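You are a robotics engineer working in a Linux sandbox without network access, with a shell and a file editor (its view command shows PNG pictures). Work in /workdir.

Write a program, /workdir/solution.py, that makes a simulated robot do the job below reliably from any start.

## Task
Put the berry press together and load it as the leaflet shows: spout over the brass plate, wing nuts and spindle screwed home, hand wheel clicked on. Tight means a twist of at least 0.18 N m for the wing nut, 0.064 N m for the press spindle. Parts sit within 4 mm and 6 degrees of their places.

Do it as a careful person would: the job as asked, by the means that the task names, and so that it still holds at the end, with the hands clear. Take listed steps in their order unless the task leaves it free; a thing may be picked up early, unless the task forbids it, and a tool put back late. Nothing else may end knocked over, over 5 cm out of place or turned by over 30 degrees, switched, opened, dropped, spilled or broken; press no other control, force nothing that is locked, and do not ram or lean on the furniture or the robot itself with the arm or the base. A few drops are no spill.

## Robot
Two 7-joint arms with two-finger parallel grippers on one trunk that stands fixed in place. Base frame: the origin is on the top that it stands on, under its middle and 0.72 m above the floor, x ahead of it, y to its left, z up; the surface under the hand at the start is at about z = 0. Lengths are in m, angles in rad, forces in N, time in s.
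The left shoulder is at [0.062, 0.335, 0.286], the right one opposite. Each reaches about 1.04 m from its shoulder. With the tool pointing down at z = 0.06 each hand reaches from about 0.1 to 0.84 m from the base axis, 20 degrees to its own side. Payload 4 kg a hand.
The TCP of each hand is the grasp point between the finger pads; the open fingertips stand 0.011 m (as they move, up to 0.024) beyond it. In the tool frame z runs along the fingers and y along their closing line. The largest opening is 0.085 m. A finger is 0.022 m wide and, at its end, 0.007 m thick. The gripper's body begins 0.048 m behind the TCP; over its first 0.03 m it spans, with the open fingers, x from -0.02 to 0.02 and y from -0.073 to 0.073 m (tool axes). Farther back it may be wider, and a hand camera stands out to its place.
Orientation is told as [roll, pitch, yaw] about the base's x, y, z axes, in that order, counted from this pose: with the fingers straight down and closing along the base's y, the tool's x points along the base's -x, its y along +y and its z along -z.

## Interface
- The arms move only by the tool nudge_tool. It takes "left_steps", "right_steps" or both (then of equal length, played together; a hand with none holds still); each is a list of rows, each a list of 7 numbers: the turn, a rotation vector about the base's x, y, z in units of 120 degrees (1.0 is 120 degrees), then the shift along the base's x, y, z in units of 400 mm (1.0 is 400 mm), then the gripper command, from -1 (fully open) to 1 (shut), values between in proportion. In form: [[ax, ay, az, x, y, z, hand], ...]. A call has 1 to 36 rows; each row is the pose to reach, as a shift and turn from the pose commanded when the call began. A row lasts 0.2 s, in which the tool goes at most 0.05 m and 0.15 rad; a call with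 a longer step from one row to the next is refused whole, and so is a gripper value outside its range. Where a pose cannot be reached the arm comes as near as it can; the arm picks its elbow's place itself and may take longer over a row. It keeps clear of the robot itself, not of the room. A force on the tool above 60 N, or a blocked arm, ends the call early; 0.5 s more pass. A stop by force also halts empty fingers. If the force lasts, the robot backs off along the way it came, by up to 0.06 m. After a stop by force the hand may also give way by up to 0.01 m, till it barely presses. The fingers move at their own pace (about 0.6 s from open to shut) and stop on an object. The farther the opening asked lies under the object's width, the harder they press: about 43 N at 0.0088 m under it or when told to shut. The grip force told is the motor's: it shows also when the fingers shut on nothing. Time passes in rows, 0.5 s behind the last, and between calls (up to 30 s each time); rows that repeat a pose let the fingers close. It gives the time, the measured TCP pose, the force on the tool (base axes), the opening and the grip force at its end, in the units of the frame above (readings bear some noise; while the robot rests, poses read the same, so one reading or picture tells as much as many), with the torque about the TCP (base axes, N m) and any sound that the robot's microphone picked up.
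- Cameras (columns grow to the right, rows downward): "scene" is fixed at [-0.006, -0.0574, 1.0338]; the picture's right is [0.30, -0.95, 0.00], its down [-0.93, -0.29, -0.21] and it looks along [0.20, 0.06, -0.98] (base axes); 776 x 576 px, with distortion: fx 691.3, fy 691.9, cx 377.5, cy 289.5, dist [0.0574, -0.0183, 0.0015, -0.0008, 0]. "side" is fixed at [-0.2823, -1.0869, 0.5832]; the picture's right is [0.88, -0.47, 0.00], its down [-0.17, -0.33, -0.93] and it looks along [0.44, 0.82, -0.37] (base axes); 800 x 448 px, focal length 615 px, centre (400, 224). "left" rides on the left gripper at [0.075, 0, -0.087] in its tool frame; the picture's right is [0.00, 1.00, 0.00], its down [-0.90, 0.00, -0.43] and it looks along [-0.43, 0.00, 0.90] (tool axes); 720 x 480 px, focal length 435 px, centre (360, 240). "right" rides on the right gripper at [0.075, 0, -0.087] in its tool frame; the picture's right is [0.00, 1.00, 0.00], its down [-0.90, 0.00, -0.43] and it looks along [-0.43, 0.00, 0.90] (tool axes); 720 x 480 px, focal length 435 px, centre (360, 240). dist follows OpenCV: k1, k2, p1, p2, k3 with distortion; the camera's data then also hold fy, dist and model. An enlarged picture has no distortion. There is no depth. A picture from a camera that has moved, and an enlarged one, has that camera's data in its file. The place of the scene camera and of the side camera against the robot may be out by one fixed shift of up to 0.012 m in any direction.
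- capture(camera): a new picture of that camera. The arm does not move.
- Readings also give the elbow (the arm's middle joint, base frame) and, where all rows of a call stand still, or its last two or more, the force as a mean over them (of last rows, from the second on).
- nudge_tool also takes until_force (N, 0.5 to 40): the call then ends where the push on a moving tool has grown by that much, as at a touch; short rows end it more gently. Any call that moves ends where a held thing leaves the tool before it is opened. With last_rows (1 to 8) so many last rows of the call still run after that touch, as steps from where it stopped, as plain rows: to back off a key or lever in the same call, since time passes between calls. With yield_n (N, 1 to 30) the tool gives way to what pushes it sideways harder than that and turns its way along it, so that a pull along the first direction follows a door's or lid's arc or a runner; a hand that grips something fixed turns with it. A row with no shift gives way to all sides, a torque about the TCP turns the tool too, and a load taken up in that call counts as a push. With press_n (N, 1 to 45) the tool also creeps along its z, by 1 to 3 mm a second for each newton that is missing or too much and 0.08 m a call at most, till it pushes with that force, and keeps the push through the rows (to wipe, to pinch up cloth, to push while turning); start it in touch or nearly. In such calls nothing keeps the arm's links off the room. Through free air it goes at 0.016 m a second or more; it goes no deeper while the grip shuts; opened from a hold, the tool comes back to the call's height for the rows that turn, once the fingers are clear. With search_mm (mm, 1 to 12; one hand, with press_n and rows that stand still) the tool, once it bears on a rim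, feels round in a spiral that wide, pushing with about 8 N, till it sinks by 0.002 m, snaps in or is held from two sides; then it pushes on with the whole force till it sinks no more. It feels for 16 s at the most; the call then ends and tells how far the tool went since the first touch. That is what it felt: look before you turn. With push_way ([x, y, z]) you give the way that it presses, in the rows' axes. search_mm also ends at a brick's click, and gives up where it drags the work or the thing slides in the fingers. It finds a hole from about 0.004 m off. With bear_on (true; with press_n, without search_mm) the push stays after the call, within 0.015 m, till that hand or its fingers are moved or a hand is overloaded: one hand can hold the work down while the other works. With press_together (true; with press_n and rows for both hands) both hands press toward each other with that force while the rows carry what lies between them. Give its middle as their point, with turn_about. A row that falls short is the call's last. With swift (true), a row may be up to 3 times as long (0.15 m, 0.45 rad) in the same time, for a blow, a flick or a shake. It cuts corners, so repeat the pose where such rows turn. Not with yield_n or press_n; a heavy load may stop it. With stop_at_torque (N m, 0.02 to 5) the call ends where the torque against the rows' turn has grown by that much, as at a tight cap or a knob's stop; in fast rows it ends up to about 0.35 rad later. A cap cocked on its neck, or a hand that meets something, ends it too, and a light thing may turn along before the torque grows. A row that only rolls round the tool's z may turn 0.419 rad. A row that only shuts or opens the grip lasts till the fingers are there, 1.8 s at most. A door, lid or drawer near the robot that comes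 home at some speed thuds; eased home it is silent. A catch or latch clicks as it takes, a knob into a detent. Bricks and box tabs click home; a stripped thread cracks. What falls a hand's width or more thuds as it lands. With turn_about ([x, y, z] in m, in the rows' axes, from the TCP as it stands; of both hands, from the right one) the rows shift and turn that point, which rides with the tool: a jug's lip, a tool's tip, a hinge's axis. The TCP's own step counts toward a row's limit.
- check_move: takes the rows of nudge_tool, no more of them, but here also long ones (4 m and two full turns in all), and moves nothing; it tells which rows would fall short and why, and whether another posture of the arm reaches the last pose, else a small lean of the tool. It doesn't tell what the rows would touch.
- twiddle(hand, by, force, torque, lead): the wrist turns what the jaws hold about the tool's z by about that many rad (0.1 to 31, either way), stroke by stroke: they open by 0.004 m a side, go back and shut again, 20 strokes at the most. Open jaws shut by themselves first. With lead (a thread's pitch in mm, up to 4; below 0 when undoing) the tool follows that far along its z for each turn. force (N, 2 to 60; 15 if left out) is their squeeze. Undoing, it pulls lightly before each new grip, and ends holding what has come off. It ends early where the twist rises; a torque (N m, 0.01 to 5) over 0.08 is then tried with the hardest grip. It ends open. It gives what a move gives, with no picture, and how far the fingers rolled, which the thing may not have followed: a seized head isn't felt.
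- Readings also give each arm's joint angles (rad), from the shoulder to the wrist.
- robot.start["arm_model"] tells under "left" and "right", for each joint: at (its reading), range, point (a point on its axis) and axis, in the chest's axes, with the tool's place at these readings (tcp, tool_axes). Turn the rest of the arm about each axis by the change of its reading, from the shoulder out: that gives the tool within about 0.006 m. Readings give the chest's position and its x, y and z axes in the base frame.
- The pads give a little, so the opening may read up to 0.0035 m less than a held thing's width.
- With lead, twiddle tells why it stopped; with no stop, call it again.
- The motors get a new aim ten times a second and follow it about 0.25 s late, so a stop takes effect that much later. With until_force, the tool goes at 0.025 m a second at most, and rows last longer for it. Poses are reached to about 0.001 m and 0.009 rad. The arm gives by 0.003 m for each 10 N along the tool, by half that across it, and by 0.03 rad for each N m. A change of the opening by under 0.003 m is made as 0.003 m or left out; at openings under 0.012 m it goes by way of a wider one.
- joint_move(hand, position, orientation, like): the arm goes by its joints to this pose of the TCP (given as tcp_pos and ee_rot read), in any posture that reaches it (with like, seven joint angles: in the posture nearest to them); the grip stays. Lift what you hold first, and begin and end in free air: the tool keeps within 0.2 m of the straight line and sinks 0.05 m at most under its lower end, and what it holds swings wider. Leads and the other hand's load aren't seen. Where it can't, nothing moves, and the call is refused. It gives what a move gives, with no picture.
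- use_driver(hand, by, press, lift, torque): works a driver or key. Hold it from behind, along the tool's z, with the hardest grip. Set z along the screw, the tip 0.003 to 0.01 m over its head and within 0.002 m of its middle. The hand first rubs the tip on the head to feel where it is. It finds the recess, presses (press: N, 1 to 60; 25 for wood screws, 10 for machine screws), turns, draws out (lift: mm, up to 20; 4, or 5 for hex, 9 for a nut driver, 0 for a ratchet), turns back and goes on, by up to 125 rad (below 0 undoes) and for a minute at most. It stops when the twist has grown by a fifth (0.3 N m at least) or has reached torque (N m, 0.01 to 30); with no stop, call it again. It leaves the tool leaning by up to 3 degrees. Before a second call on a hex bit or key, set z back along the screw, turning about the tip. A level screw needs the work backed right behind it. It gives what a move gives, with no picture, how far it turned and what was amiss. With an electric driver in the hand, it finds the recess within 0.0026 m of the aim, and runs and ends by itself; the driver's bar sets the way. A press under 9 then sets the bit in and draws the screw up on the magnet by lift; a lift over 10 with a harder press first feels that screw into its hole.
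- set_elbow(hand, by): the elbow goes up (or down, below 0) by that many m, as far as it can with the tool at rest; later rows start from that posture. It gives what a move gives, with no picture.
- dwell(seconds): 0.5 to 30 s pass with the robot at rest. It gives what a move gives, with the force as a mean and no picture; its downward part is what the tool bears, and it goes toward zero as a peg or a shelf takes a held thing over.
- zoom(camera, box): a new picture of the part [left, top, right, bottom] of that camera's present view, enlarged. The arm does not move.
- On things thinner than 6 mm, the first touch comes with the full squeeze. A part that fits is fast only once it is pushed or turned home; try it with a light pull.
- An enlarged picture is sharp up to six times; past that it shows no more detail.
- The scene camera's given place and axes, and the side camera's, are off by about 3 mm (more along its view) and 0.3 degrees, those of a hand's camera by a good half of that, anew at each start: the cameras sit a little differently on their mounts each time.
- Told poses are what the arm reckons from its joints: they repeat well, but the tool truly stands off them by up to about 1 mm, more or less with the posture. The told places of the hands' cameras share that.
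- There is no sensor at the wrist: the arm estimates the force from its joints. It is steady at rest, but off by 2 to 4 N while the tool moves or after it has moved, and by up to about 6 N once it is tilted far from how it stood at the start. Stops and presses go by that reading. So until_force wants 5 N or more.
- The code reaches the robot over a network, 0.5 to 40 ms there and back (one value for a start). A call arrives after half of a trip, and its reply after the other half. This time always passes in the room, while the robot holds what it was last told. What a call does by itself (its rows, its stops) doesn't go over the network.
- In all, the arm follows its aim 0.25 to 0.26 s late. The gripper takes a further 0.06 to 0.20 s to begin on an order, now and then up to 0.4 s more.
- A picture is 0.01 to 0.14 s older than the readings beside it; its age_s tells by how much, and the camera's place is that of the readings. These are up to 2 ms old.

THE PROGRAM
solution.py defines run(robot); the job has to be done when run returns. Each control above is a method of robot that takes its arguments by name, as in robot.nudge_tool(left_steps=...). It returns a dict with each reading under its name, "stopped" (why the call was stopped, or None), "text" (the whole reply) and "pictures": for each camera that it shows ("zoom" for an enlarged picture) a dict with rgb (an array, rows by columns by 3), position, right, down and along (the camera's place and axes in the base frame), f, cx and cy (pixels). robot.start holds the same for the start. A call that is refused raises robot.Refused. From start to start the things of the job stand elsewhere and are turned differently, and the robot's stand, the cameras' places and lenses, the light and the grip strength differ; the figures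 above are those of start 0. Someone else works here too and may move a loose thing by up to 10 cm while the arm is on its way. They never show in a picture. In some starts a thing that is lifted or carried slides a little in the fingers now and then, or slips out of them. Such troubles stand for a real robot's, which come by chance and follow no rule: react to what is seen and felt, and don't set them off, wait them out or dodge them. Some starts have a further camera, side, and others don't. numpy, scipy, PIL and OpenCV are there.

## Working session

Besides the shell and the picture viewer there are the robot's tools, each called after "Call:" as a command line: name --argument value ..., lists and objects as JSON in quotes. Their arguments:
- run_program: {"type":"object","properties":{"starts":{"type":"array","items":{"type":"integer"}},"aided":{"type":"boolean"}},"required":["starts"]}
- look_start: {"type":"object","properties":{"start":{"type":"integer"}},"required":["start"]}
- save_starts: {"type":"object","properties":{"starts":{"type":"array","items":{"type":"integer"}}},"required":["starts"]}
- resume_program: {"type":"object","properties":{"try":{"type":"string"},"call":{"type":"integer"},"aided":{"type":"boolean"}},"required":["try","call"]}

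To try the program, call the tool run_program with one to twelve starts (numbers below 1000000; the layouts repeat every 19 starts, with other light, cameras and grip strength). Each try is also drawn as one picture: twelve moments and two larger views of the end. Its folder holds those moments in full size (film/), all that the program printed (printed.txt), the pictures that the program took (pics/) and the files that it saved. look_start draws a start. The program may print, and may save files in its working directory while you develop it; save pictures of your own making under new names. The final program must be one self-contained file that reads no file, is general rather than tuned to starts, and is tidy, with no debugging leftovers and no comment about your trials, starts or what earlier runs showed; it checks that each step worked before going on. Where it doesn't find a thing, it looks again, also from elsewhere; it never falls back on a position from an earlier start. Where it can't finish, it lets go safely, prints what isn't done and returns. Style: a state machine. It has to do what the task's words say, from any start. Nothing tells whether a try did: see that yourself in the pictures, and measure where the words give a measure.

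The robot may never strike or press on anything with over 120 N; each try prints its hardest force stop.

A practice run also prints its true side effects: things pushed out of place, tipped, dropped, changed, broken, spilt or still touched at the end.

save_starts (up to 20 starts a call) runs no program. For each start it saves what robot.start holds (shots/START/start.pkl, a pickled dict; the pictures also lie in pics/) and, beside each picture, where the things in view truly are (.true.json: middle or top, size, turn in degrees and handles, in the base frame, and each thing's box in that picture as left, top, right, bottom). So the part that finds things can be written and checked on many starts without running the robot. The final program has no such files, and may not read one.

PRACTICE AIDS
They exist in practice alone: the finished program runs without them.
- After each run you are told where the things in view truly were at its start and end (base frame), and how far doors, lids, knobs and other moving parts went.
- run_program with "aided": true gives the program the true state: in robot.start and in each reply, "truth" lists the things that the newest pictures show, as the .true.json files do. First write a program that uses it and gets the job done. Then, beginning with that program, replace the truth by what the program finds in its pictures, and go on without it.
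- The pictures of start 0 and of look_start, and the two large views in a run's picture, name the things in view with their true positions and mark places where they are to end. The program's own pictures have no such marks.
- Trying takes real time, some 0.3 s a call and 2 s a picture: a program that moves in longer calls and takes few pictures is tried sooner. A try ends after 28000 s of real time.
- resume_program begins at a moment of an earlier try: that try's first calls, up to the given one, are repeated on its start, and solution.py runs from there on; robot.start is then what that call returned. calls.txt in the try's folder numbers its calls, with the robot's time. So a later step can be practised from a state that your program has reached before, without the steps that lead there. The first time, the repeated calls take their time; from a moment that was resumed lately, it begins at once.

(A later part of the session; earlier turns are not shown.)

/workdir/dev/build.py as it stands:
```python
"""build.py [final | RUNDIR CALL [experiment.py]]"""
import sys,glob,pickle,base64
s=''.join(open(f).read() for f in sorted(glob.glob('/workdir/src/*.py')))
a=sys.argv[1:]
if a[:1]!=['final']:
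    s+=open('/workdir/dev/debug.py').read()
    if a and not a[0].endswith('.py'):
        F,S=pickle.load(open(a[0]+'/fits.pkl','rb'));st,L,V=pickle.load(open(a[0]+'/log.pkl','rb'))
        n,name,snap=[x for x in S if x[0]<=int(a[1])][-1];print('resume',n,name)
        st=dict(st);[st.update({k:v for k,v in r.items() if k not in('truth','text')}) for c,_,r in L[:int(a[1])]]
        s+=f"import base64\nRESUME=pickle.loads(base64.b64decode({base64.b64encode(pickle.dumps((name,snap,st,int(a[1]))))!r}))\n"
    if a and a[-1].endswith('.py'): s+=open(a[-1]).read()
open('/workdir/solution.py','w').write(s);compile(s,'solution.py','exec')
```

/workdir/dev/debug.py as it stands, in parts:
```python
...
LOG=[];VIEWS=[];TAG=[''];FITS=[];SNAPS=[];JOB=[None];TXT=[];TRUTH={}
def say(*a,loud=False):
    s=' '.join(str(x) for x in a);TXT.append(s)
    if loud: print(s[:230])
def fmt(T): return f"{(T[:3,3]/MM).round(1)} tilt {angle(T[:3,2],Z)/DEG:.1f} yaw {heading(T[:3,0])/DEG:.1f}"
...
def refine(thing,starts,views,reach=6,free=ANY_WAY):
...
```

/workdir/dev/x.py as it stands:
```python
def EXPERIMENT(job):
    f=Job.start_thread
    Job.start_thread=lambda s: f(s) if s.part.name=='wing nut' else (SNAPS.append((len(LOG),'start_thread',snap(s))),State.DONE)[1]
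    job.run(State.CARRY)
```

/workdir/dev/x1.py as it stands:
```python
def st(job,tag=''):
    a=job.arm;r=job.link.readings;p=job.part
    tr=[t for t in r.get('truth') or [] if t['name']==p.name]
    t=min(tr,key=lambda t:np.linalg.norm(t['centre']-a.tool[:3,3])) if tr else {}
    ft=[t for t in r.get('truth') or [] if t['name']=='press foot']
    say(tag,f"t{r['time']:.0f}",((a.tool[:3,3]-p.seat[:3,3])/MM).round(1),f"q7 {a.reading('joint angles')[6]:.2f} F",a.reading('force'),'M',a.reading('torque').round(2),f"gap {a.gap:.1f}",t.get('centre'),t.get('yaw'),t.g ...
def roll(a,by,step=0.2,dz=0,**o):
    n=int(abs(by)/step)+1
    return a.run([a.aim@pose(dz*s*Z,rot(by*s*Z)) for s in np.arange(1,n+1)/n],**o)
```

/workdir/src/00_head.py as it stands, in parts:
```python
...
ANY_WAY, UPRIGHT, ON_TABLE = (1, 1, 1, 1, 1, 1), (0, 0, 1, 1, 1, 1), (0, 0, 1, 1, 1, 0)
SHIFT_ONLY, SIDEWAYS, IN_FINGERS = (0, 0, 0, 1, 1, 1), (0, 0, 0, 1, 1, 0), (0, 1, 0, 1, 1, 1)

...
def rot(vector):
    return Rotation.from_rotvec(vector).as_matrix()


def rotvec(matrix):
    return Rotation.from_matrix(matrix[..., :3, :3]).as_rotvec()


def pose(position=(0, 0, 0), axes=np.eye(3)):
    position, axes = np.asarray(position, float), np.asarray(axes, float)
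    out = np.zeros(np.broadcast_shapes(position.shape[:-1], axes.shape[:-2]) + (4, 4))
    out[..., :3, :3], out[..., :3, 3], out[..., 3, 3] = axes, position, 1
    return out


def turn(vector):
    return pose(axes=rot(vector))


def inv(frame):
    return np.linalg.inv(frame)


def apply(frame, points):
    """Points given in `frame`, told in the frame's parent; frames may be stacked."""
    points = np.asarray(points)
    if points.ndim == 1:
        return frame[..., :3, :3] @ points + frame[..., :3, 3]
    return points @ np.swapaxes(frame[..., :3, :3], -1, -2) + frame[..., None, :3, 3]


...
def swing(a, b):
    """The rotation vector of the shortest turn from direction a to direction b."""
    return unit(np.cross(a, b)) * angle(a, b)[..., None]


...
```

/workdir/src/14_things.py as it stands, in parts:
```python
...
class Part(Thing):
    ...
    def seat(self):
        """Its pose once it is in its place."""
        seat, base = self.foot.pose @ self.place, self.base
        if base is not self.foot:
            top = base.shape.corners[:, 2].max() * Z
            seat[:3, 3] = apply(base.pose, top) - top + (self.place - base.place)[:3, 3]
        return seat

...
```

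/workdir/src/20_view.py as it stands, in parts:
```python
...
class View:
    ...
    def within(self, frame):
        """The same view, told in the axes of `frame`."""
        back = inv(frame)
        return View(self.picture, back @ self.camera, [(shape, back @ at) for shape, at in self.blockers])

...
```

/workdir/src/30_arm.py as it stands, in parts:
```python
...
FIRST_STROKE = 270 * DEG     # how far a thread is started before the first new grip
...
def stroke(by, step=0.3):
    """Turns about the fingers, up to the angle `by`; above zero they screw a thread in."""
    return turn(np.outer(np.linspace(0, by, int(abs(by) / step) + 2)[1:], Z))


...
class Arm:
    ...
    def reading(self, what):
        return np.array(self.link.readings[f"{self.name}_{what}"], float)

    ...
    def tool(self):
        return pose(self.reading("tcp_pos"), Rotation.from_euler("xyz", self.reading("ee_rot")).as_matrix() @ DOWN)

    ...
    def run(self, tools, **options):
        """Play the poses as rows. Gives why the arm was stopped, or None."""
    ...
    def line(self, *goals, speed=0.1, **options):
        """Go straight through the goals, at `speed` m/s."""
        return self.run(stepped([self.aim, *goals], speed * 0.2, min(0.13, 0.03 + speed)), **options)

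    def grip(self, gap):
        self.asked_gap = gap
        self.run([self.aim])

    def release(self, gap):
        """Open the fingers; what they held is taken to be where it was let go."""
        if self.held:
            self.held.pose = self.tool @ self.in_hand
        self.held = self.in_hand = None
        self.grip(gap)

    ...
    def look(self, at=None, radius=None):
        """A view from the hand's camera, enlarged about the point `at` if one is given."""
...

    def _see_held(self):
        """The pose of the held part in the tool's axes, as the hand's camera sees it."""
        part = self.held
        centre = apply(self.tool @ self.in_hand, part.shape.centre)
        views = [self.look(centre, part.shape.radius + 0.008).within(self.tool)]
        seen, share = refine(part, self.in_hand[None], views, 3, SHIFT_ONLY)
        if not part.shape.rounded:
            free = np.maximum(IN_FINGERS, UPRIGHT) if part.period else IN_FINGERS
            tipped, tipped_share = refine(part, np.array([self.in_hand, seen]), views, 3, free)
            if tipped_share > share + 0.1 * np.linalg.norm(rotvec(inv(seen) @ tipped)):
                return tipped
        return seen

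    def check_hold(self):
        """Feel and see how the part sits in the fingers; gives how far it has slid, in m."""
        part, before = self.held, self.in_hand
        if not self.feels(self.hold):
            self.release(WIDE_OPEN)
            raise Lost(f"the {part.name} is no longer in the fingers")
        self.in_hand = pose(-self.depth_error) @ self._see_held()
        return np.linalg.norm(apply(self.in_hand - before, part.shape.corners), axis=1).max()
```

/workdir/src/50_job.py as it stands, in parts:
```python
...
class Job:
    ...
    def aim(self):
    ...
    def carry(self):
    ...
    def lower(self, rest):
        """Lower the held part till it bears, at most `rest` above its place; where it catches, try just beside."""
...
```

View /workdir/runs/017_start8/film.png

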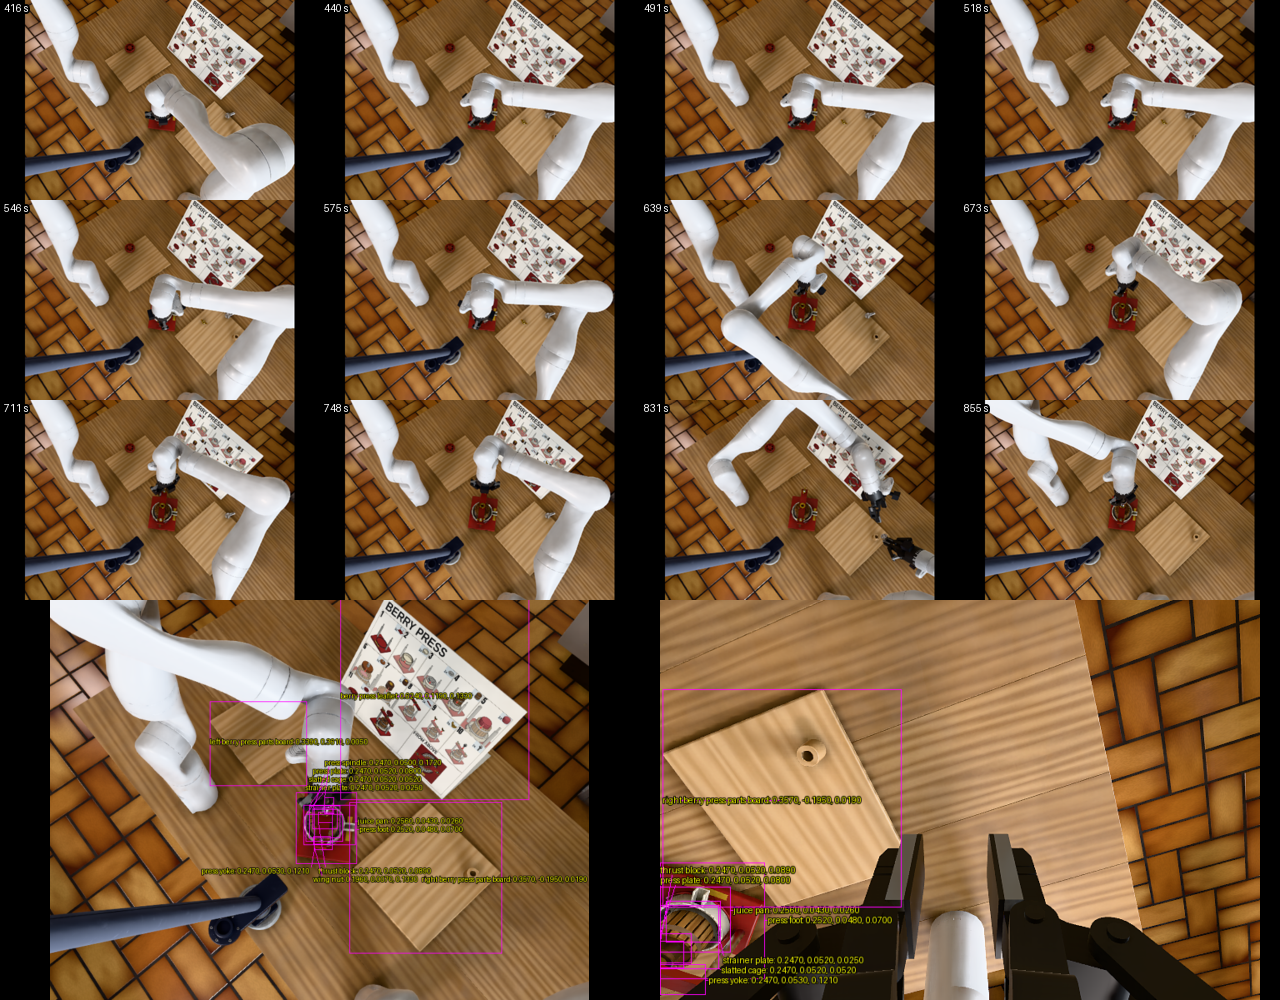

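```bash
cd /workdir
python - <<'EOF'
p='src/30_arm.py';s=open(p).read()
a=s.index('    def _see_held(');b=s.index('    def check_hold(')
s=s[:a]+'''    def _see_held(self):
        """The pose of the held part in the tool's axes, as the hand's camera sees it.

        One picture does not tell the distance of a part without sharp edges, nor the tilt of a rounded one.
        """
        part = self.held
        centre = apply(self.in_hand, part.shape.centre)
        sight = turn(swing(Z, (centre - self.mount[:3, 3]) * (X + Z)))
        views = [self.look(apply(self.tool, centre), part.shape.radius + 0.008).within(self.tool @ sight)]
        start, shifts = inv(sight) @ self.in_hand, (1, 1, not part.by_hue)
        seen, share = refine(part, start[None], views, 3, (0, 0, 0, *shifts))
        if not part.shape.rounded:
            turns = (bool(part.period), 1, bool(part.period))
            tipped, tipped_share = refine(part, np.array([start, seen]), views, 3, (*turns, *shifts))
            if tipped_share > share + 0.4 * np.linalg.norm(rotvec(inv(seen) @ tipped)):
                seen = tipped
        return sight @ seen

'''+s[b:]
open(p,'w').write(s)
p='src/00_head.py';s=open(p).read()
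s=s.replace("SHIFT_ONLY, SIDEWAYS, IN_FINGERS = (0, 0, 0, 1, 1, 1), (0, 0, 0, 1, 1, 0), (0, 1, 0, 1, 1, 1)","SHIFT_ONLY, SIDEWAYS = (0, 0, 0, 1, 1, 1), (0, 0, 0, 1, 1, 0)")
open(p,'w').write(s)
EOF
cat dev/x1.py > dev/x.py; cat >> dev/x.py <<'EOF'
def EXPERIMENT(job):
    a=job.arm;p=job.part;a.in_hand=inv(a.hold.tool);a.depth_error=np.zeros(3)
    job.carry();st(job,'hover')
    job.lower(.04);st(job,'touch');say(fmt(a.tool@a.in_hand),loud=True);a.look(apply(a.tool@a.in_hand,(0,0,.02)),.04)
    a.run(a.aim @ a.in_hand @ stroke(-FIRST_STROKE, 0.14) @ inv(a.in_hand), press_n=3);st(job,'first')
    a.release(36);st(job,'open');seat=p.seat
    a.line(pose([*seat[:2,3],a.aim[2,3]],rot(swing(a.aim[:3,2],-Z))@a.aim[:3,:3]))
    for k in range(16):
        roll(a,-FIRST_STROKE,.4);a.grip(0)
        s=roll(a,FIRST_STROKE,.4,dz=.0025*.75,stop_at_torque=.5);st(job,k);a.grip(36)
        z=[t['centre'][2] for t in job.link.readings['truth'] if t['name']==p.name][0]
        if s or z<.1375: break
EOF
python dev/build.py runs/017_start8 636 dev/x.py
```

```text
resume 636 carry
```

Call:
resume_program --try "017_start8" --call 636 --aided true

```text
start 8: the program ran to its end; ended at 899 s after 28 calls; force stops 0; side effects: none; picture: runs/018_start8/film.png
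truly, at the start (base frame, m): press foot middle [0.252, 0.048, 0.07], turned 42.0 degrees; juice pan middle [0.422, 0.278, 0.022], turned -11.0 degrees; strainer plate middle [0.209, 0.266, 0.017], turned -120.0 degrees; slatted cage middle [0.245, 0.462, 0.04], turned -139.0 degrees; berry pouch middle [0.28, -0.181, 0.028], turned -85.0 degrees; press plate middle [0.183, -0.2, 0.012], turned 102.0 degrees; thrust block middle [0.258, -0.353, 0.011], turned -23.0 degrees; press yoke middle [0.316, -0.272, 0.019], turned 156.0 degrees; wing nut middle [0.474, -0.11, 0.02], turned -76.0 degrees; wing nut middle [0.373, -0.119, 0.02], turned 102.0 degrees; press spindle middle [0.498, -0.174, 0.019], turned -27.0 degrees; hand wheel middle [0.361, 0.457, 0.019], turned -95.0 degrees; berry press leaflet middle [0.624, 0.119, 0.133], turned -90.0 degrees; right berry press parts board middle [0.357, -0.195, 0.019], turned -90.0 degrees; left berry press parts board middle [0.339, 0.361, 0.005], turned -93.0 degrees
truly, at the end (base frame, m): press foot middle [0.252, 0.048, 0.07], turned 42.0 degrees; juice pan middle [0.256, 0.043, 0.026], turned 42.0 degrees; strainer plate middle [0.247, 0.052, 0.025], turned -127.0 degrees; slatted cage middle [0.247, 0.052, 0.052], turned 83.0 degrees; press plate middle [0.247, 0.052, 0.08], turned 97.0 degrees; thrust block middle [0.247, 0.052, 0.089], turned 53.0 degrees; press yoke middle [0.247, 0.053, 0.121], turned -139.0 degrees; wing nut middle [0.196, 0.007, 0.133], turned 139.0 degrees; wing nut middle [0.299, 0.099, 0.133], turned -147.0 degrees; press spindle middle [0.247, 0.053, 0.137], turned -1.0 degrees; hand wheel middle [0.361, 0.457, 0.019], turned -95.0 degrees; right berry press parts board middle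 [0.357, -0.195, 0.019], turned -90.0 degrees; left berry press parts board middle [0.339, 0.361, 0.005], turned -93.0 degrees; berry press leaflet middle [0.624, 0.119, 0.133], turned -90.0 degrees
hover t853 [  0.2   0.  107.5] q7 -2.17 F [ 0.4 -0.7 -1.8] M [ 0.2  -0.14  0.08] gap 27.7 [0.247, 0.053, 0.175] 1.0 1 42.0 None
touch t856 [ 0.2  0.  78.9] q7 -2.15 F [0.1 0.3 1.3] M [ 0.16 -0.05  0.04] gap 27.2 [0.247, 0.053, 0.146] -1.0 0 42.0 stopped in row 15 (left hand): the force on the tool changed
[246.8  52.9 112.5] tilt 0.3 yaw 146.7
first t865 [ 0.3 -0.1 76.5] q7 2.17 F [-1.  -0.6  2.3] M [ 0.04 -0.1   0.06] gap 27.2 [0.247, 0.053, 0.144] 89.0 0 42.0 None
open t866 [ 0.2  0.1 75.3] q7 2.17 F [-1.  -0.2  2.4] M [ 0.11 -0.22  0.09] gap 36.4 [0.247, 0.053, 0.144] 89.0 0 42.0 None
0 t877 [-0.5  0.5 74.1] q7 1.50 F [-3.7 -3.4  1.4] M [ 0.21 -0.28 -0.06] gap 27.2 [0.247, 0.053, 0.142] 178.0 0 42.0 None
1 t887 [-0.2  0.1 72.5] q7 1.49 F [ 0.5 -0.5 -0.3] M [ 0.02 -0.13 -0.08] gap 27.2 [0.247, 0.053, 0.14] -93.0 0 42.0 None
2 t898 [-0.1  0.3 69.9] q7 1.48 F [-1.3 -2.7  2. ] M [ 0.39 -0.27  0.35] gap 27.2 [0.247, 0.053, 0.137] -1.0 0 42.0 None
fitted 9/11 real 96 cpu 2
```

```bash
cd /workdir && cat dev/x1.py > dev/x.py; cat >> dev/x.py <<'EOF'
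def EXPERIMENT(job):
    a=job.arm;p=job.part;a.held=None;p.pose=p.seat;a.asked_gap=36
    roll(a,-FIRST_STROKE,.4);done=0;big=0;step=1.0
    for k in range(45):
        if done+step>FIRST_STROKE: roll(a,-done,.4);done=0
        a.grip(0);m0=a.reading('torque')[2]
        roll(a,step-.001,step/2 if step<.5 else .25);done+=step;r=job.link.readings;m1=a.reading('torque')[2];g=a.gap
        snd=[l for l in r['text'].split('\n') if not l.startswith(('left_','right_','left joints','right joints','chest','time','every row'))]
        a.grip(36);m2=a.reading('torque')[2]
        r=job.link.readings;T={t['name']:t for t in r['truth']}
        say(len(LOG),f"d {m1-m2:.3f} gap {g:.1f}",[(T[n]['yaw'],T[n]['centre'][2]) for n in('press foot','press spindle','thrust block') if n in T],snd,loud=True)
        if T['press spindle']['centre'][2]<.1355: step=.2
        big+=m1-m2>.25
        if big>7 or abs(T['press foot']['yaw']-42)>3: break
EOF
tail -1 runs/018_start8/calls.txt; python dev/build.py runs/018_start8 664 dev/x.py
```

```text
664 899.2 s nudge_tool
resume 636 carry
```

Call:
resume_program --try "018_start8" --call 664 --aided true

```text
start 8: the program ran to its end; ended at 1024 s after 98 calls; force stops 0; side effects: none; picture: runs/019_start8/film.png
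truly, at the start (base frame, m): press foot middle [0.252, 0.048, 0.07], turned 42.0 degrees; juice pan middle [0.422, 0.278, 0.022], turned -11.0 degrees; strainer plate middle [0.209, 0.266, 0.017], turned -120.0 degrees; slatted cage middle [0.245, 0.462, 0.04], turned -139.0 degrees; berry pouch middle [0.28, -0.181, 0.028], turned -85.0 degrees; press plate middle [0.183, -0.2, 0.012], turned 102.0 degrees; thrust block middle [0.258, -0.353, 0.011], turned -23.0 degrees; press yoke middle [0.316, -0.272, 0.019], turned 156.0 degrees; wing nut middle [0.474, -0.11, 0.02], turned -76.0 degrees; wing nut middle [0.373, -0.119, 0.02], turned 102.0 degrees; press spindle middle [0.498, -0.174, 0.019], turned -27.0 degrees; hand wheel middle [0.361, 0.457, 0.019], turned -95.0 degrees; berry press leaflet middle [0.624, 0.119, 0.133], turned -90.0 degrees; right berry press parts board middle [0.357, -0.195, 0.019], turned -90.0 degrees; left berry press parts board middle [0.339, 0.361, 0.005], turned -93.0 degrees
truly, at the end (base frame, m): press foot middle [0.252, 0.048, 0.07], turned 42.0 degrees; juice pan middle [0.256, 0.043, 0.026], turned 42.0 degrees; strainer plate middle [0.247, 0.052, 0.025], turned -127.0 degrees; slatted cage middle [0.247, 0.052, 0.052], turned 83.0 degrees; press plate middle [0.247, 0.052, 0.08], turned 97.0 degrees; thrust block middle [0.247, 0.052, 0.089], turned 53.0 degrees; press yoke middle [0.247, 0.053, 0.121], turned -139.0 degrees; wing nut middle [0.196, 0.007, 0.133], turned 139.0 degrees; wing nut middle [0.299, 0.099, 0.133], turned -147.0 degrees; press spindle middle [0.247, 0.053, 0.137], turned -1.0 degrees; hand wheel middle [0.361, 0.457, 0.019], turned -95.0 degrees; right berry press parts board middle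 [0.357, -0.195, 0.019], turned -90.0 degrees; left berry press parts board middle [0.339, 0.361, 0.005], turned -93.0 degrees; berry press leaflet middle [0.624, 0.119, 0.133], turned -90.0 degrees
669 d 0.410 gap 27.2 [(42.0, 0.07), (-1.0, 0.137), (53.0, 0.089)] []
672 d 0.120 gap 27.2 [(42.0, 0.07), (-1.0, 0.137), (53.0, 0.089)] []
675 d 0.130 gap 27.7 [(42.0, 0.07), (-1.0, 0.137), (53.0, 0.089)] []
678 d 0.190 gap 27.7 [(42.0, 0.07), (-1.0, 0.137), (53.0, 0.089)] []
683 d 0.240 gap 27.2 [(42.0, 0.07), (-1.0, 0.137), (53.0, 0.089)] []
686 d 0.170 gap 27.2 [(42.0, 0.07), (-1.0, 0.137), (53.0, 0.089)] []
689 d 0.250 gap 27.7 [(42.0, 0.07), (-1.0, 0.137), (53.0, 0.089)] []
692 d 0.270 gap 27.7 [(42.0, 0.07), (-1.0, 0.137), (53.0, 0.089)] []
697 d 0.160 gap 27.2 [(42.0, 0.07), (-1.0, 0.137), (53.0, 0.089)] []
700 d 0.100 gap 27.2 [(42.0, 0.07), (-1.0, 0.137), (53.0, 0.089)] []
703 d 0.170 gap 27.7 [(42.0, 0.07), (-1.0, 0.137), (53.0, 0.089)] []
706 d 0.290 gap 27.7 [(42.0, 0.07), (-1.0, 0.137), (53.0, 0.089)] []
711 d 0.140 gap 27.2 [(42.0, 0.07), (-1.0, 0.137), (53.0, 0.089)] []
714 d 0.060 gap 27.7 [(42.0, 0.07), (-1.0, 0.137), (53.0, 0.089)] []
717 d 0.230 gap 27.7 [(42.0, 0.07), (-1.0, 0.137), (53.0, 0.089)] []
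720 d 0.170 gap 28.0 [(42.0, 0.07), (-1.0, 0.137), (53.0, 0.089)] []
725 d 0.330 gap 27.2 [(42.0, 0.07), (-1.0, 0.137), (53.0, 0.089)] []
728 d 0.140 gap 27.7 [(42.0, 0.07), (-1.0, 0.137), (53.0, 0.089)] []
731 d 0.210 gap 27.7 [(42.0, 0.07), (-1.0, 0.137), (53.0, 0.089)] []
734 d 0.280 gap 28.0 [(42.0, 0.07), (-1.0, 0.137), (53.0, 0.089)] []
739 d 0.160 gap 27.2 [(42.0, 0.07), (-1.0, 0.137), (53.0, 0.089)] []
742 d 0.140 gap 27.7 [(42.0, 0.07), (-1.0, 0.137), (53.0, 0.089)] []
745 d 0.200 gap 27.7 [(42.0, 0.07), (-1.0, 0.137), (53.0, 0.089)] []
748 d 0.310 gap 28.0 [(42.0, 0.07), (-1.0, 0.137), (53.0, 0.089)] []
753 d 0.130 gap 27.2 [(42.0, 0.07), (-1.0, 0.137), (53.0, 0.089)] []
756 d 0.110 gap 27.7 [(42.0, 0.07), (-1.0, 0.137), (53.0, 0.089)] []
759 d 0.270 gap 27.7 [(42.0, 0.07), (-1.0, 0.137), (53.0, 0.089)] []
762 d 0.260 gap 28.0 [(42.0, 0.07), (-1.0, 0.137), (53.0, 0.089)] []
fitted 9/11 real 206 cpu 1
```

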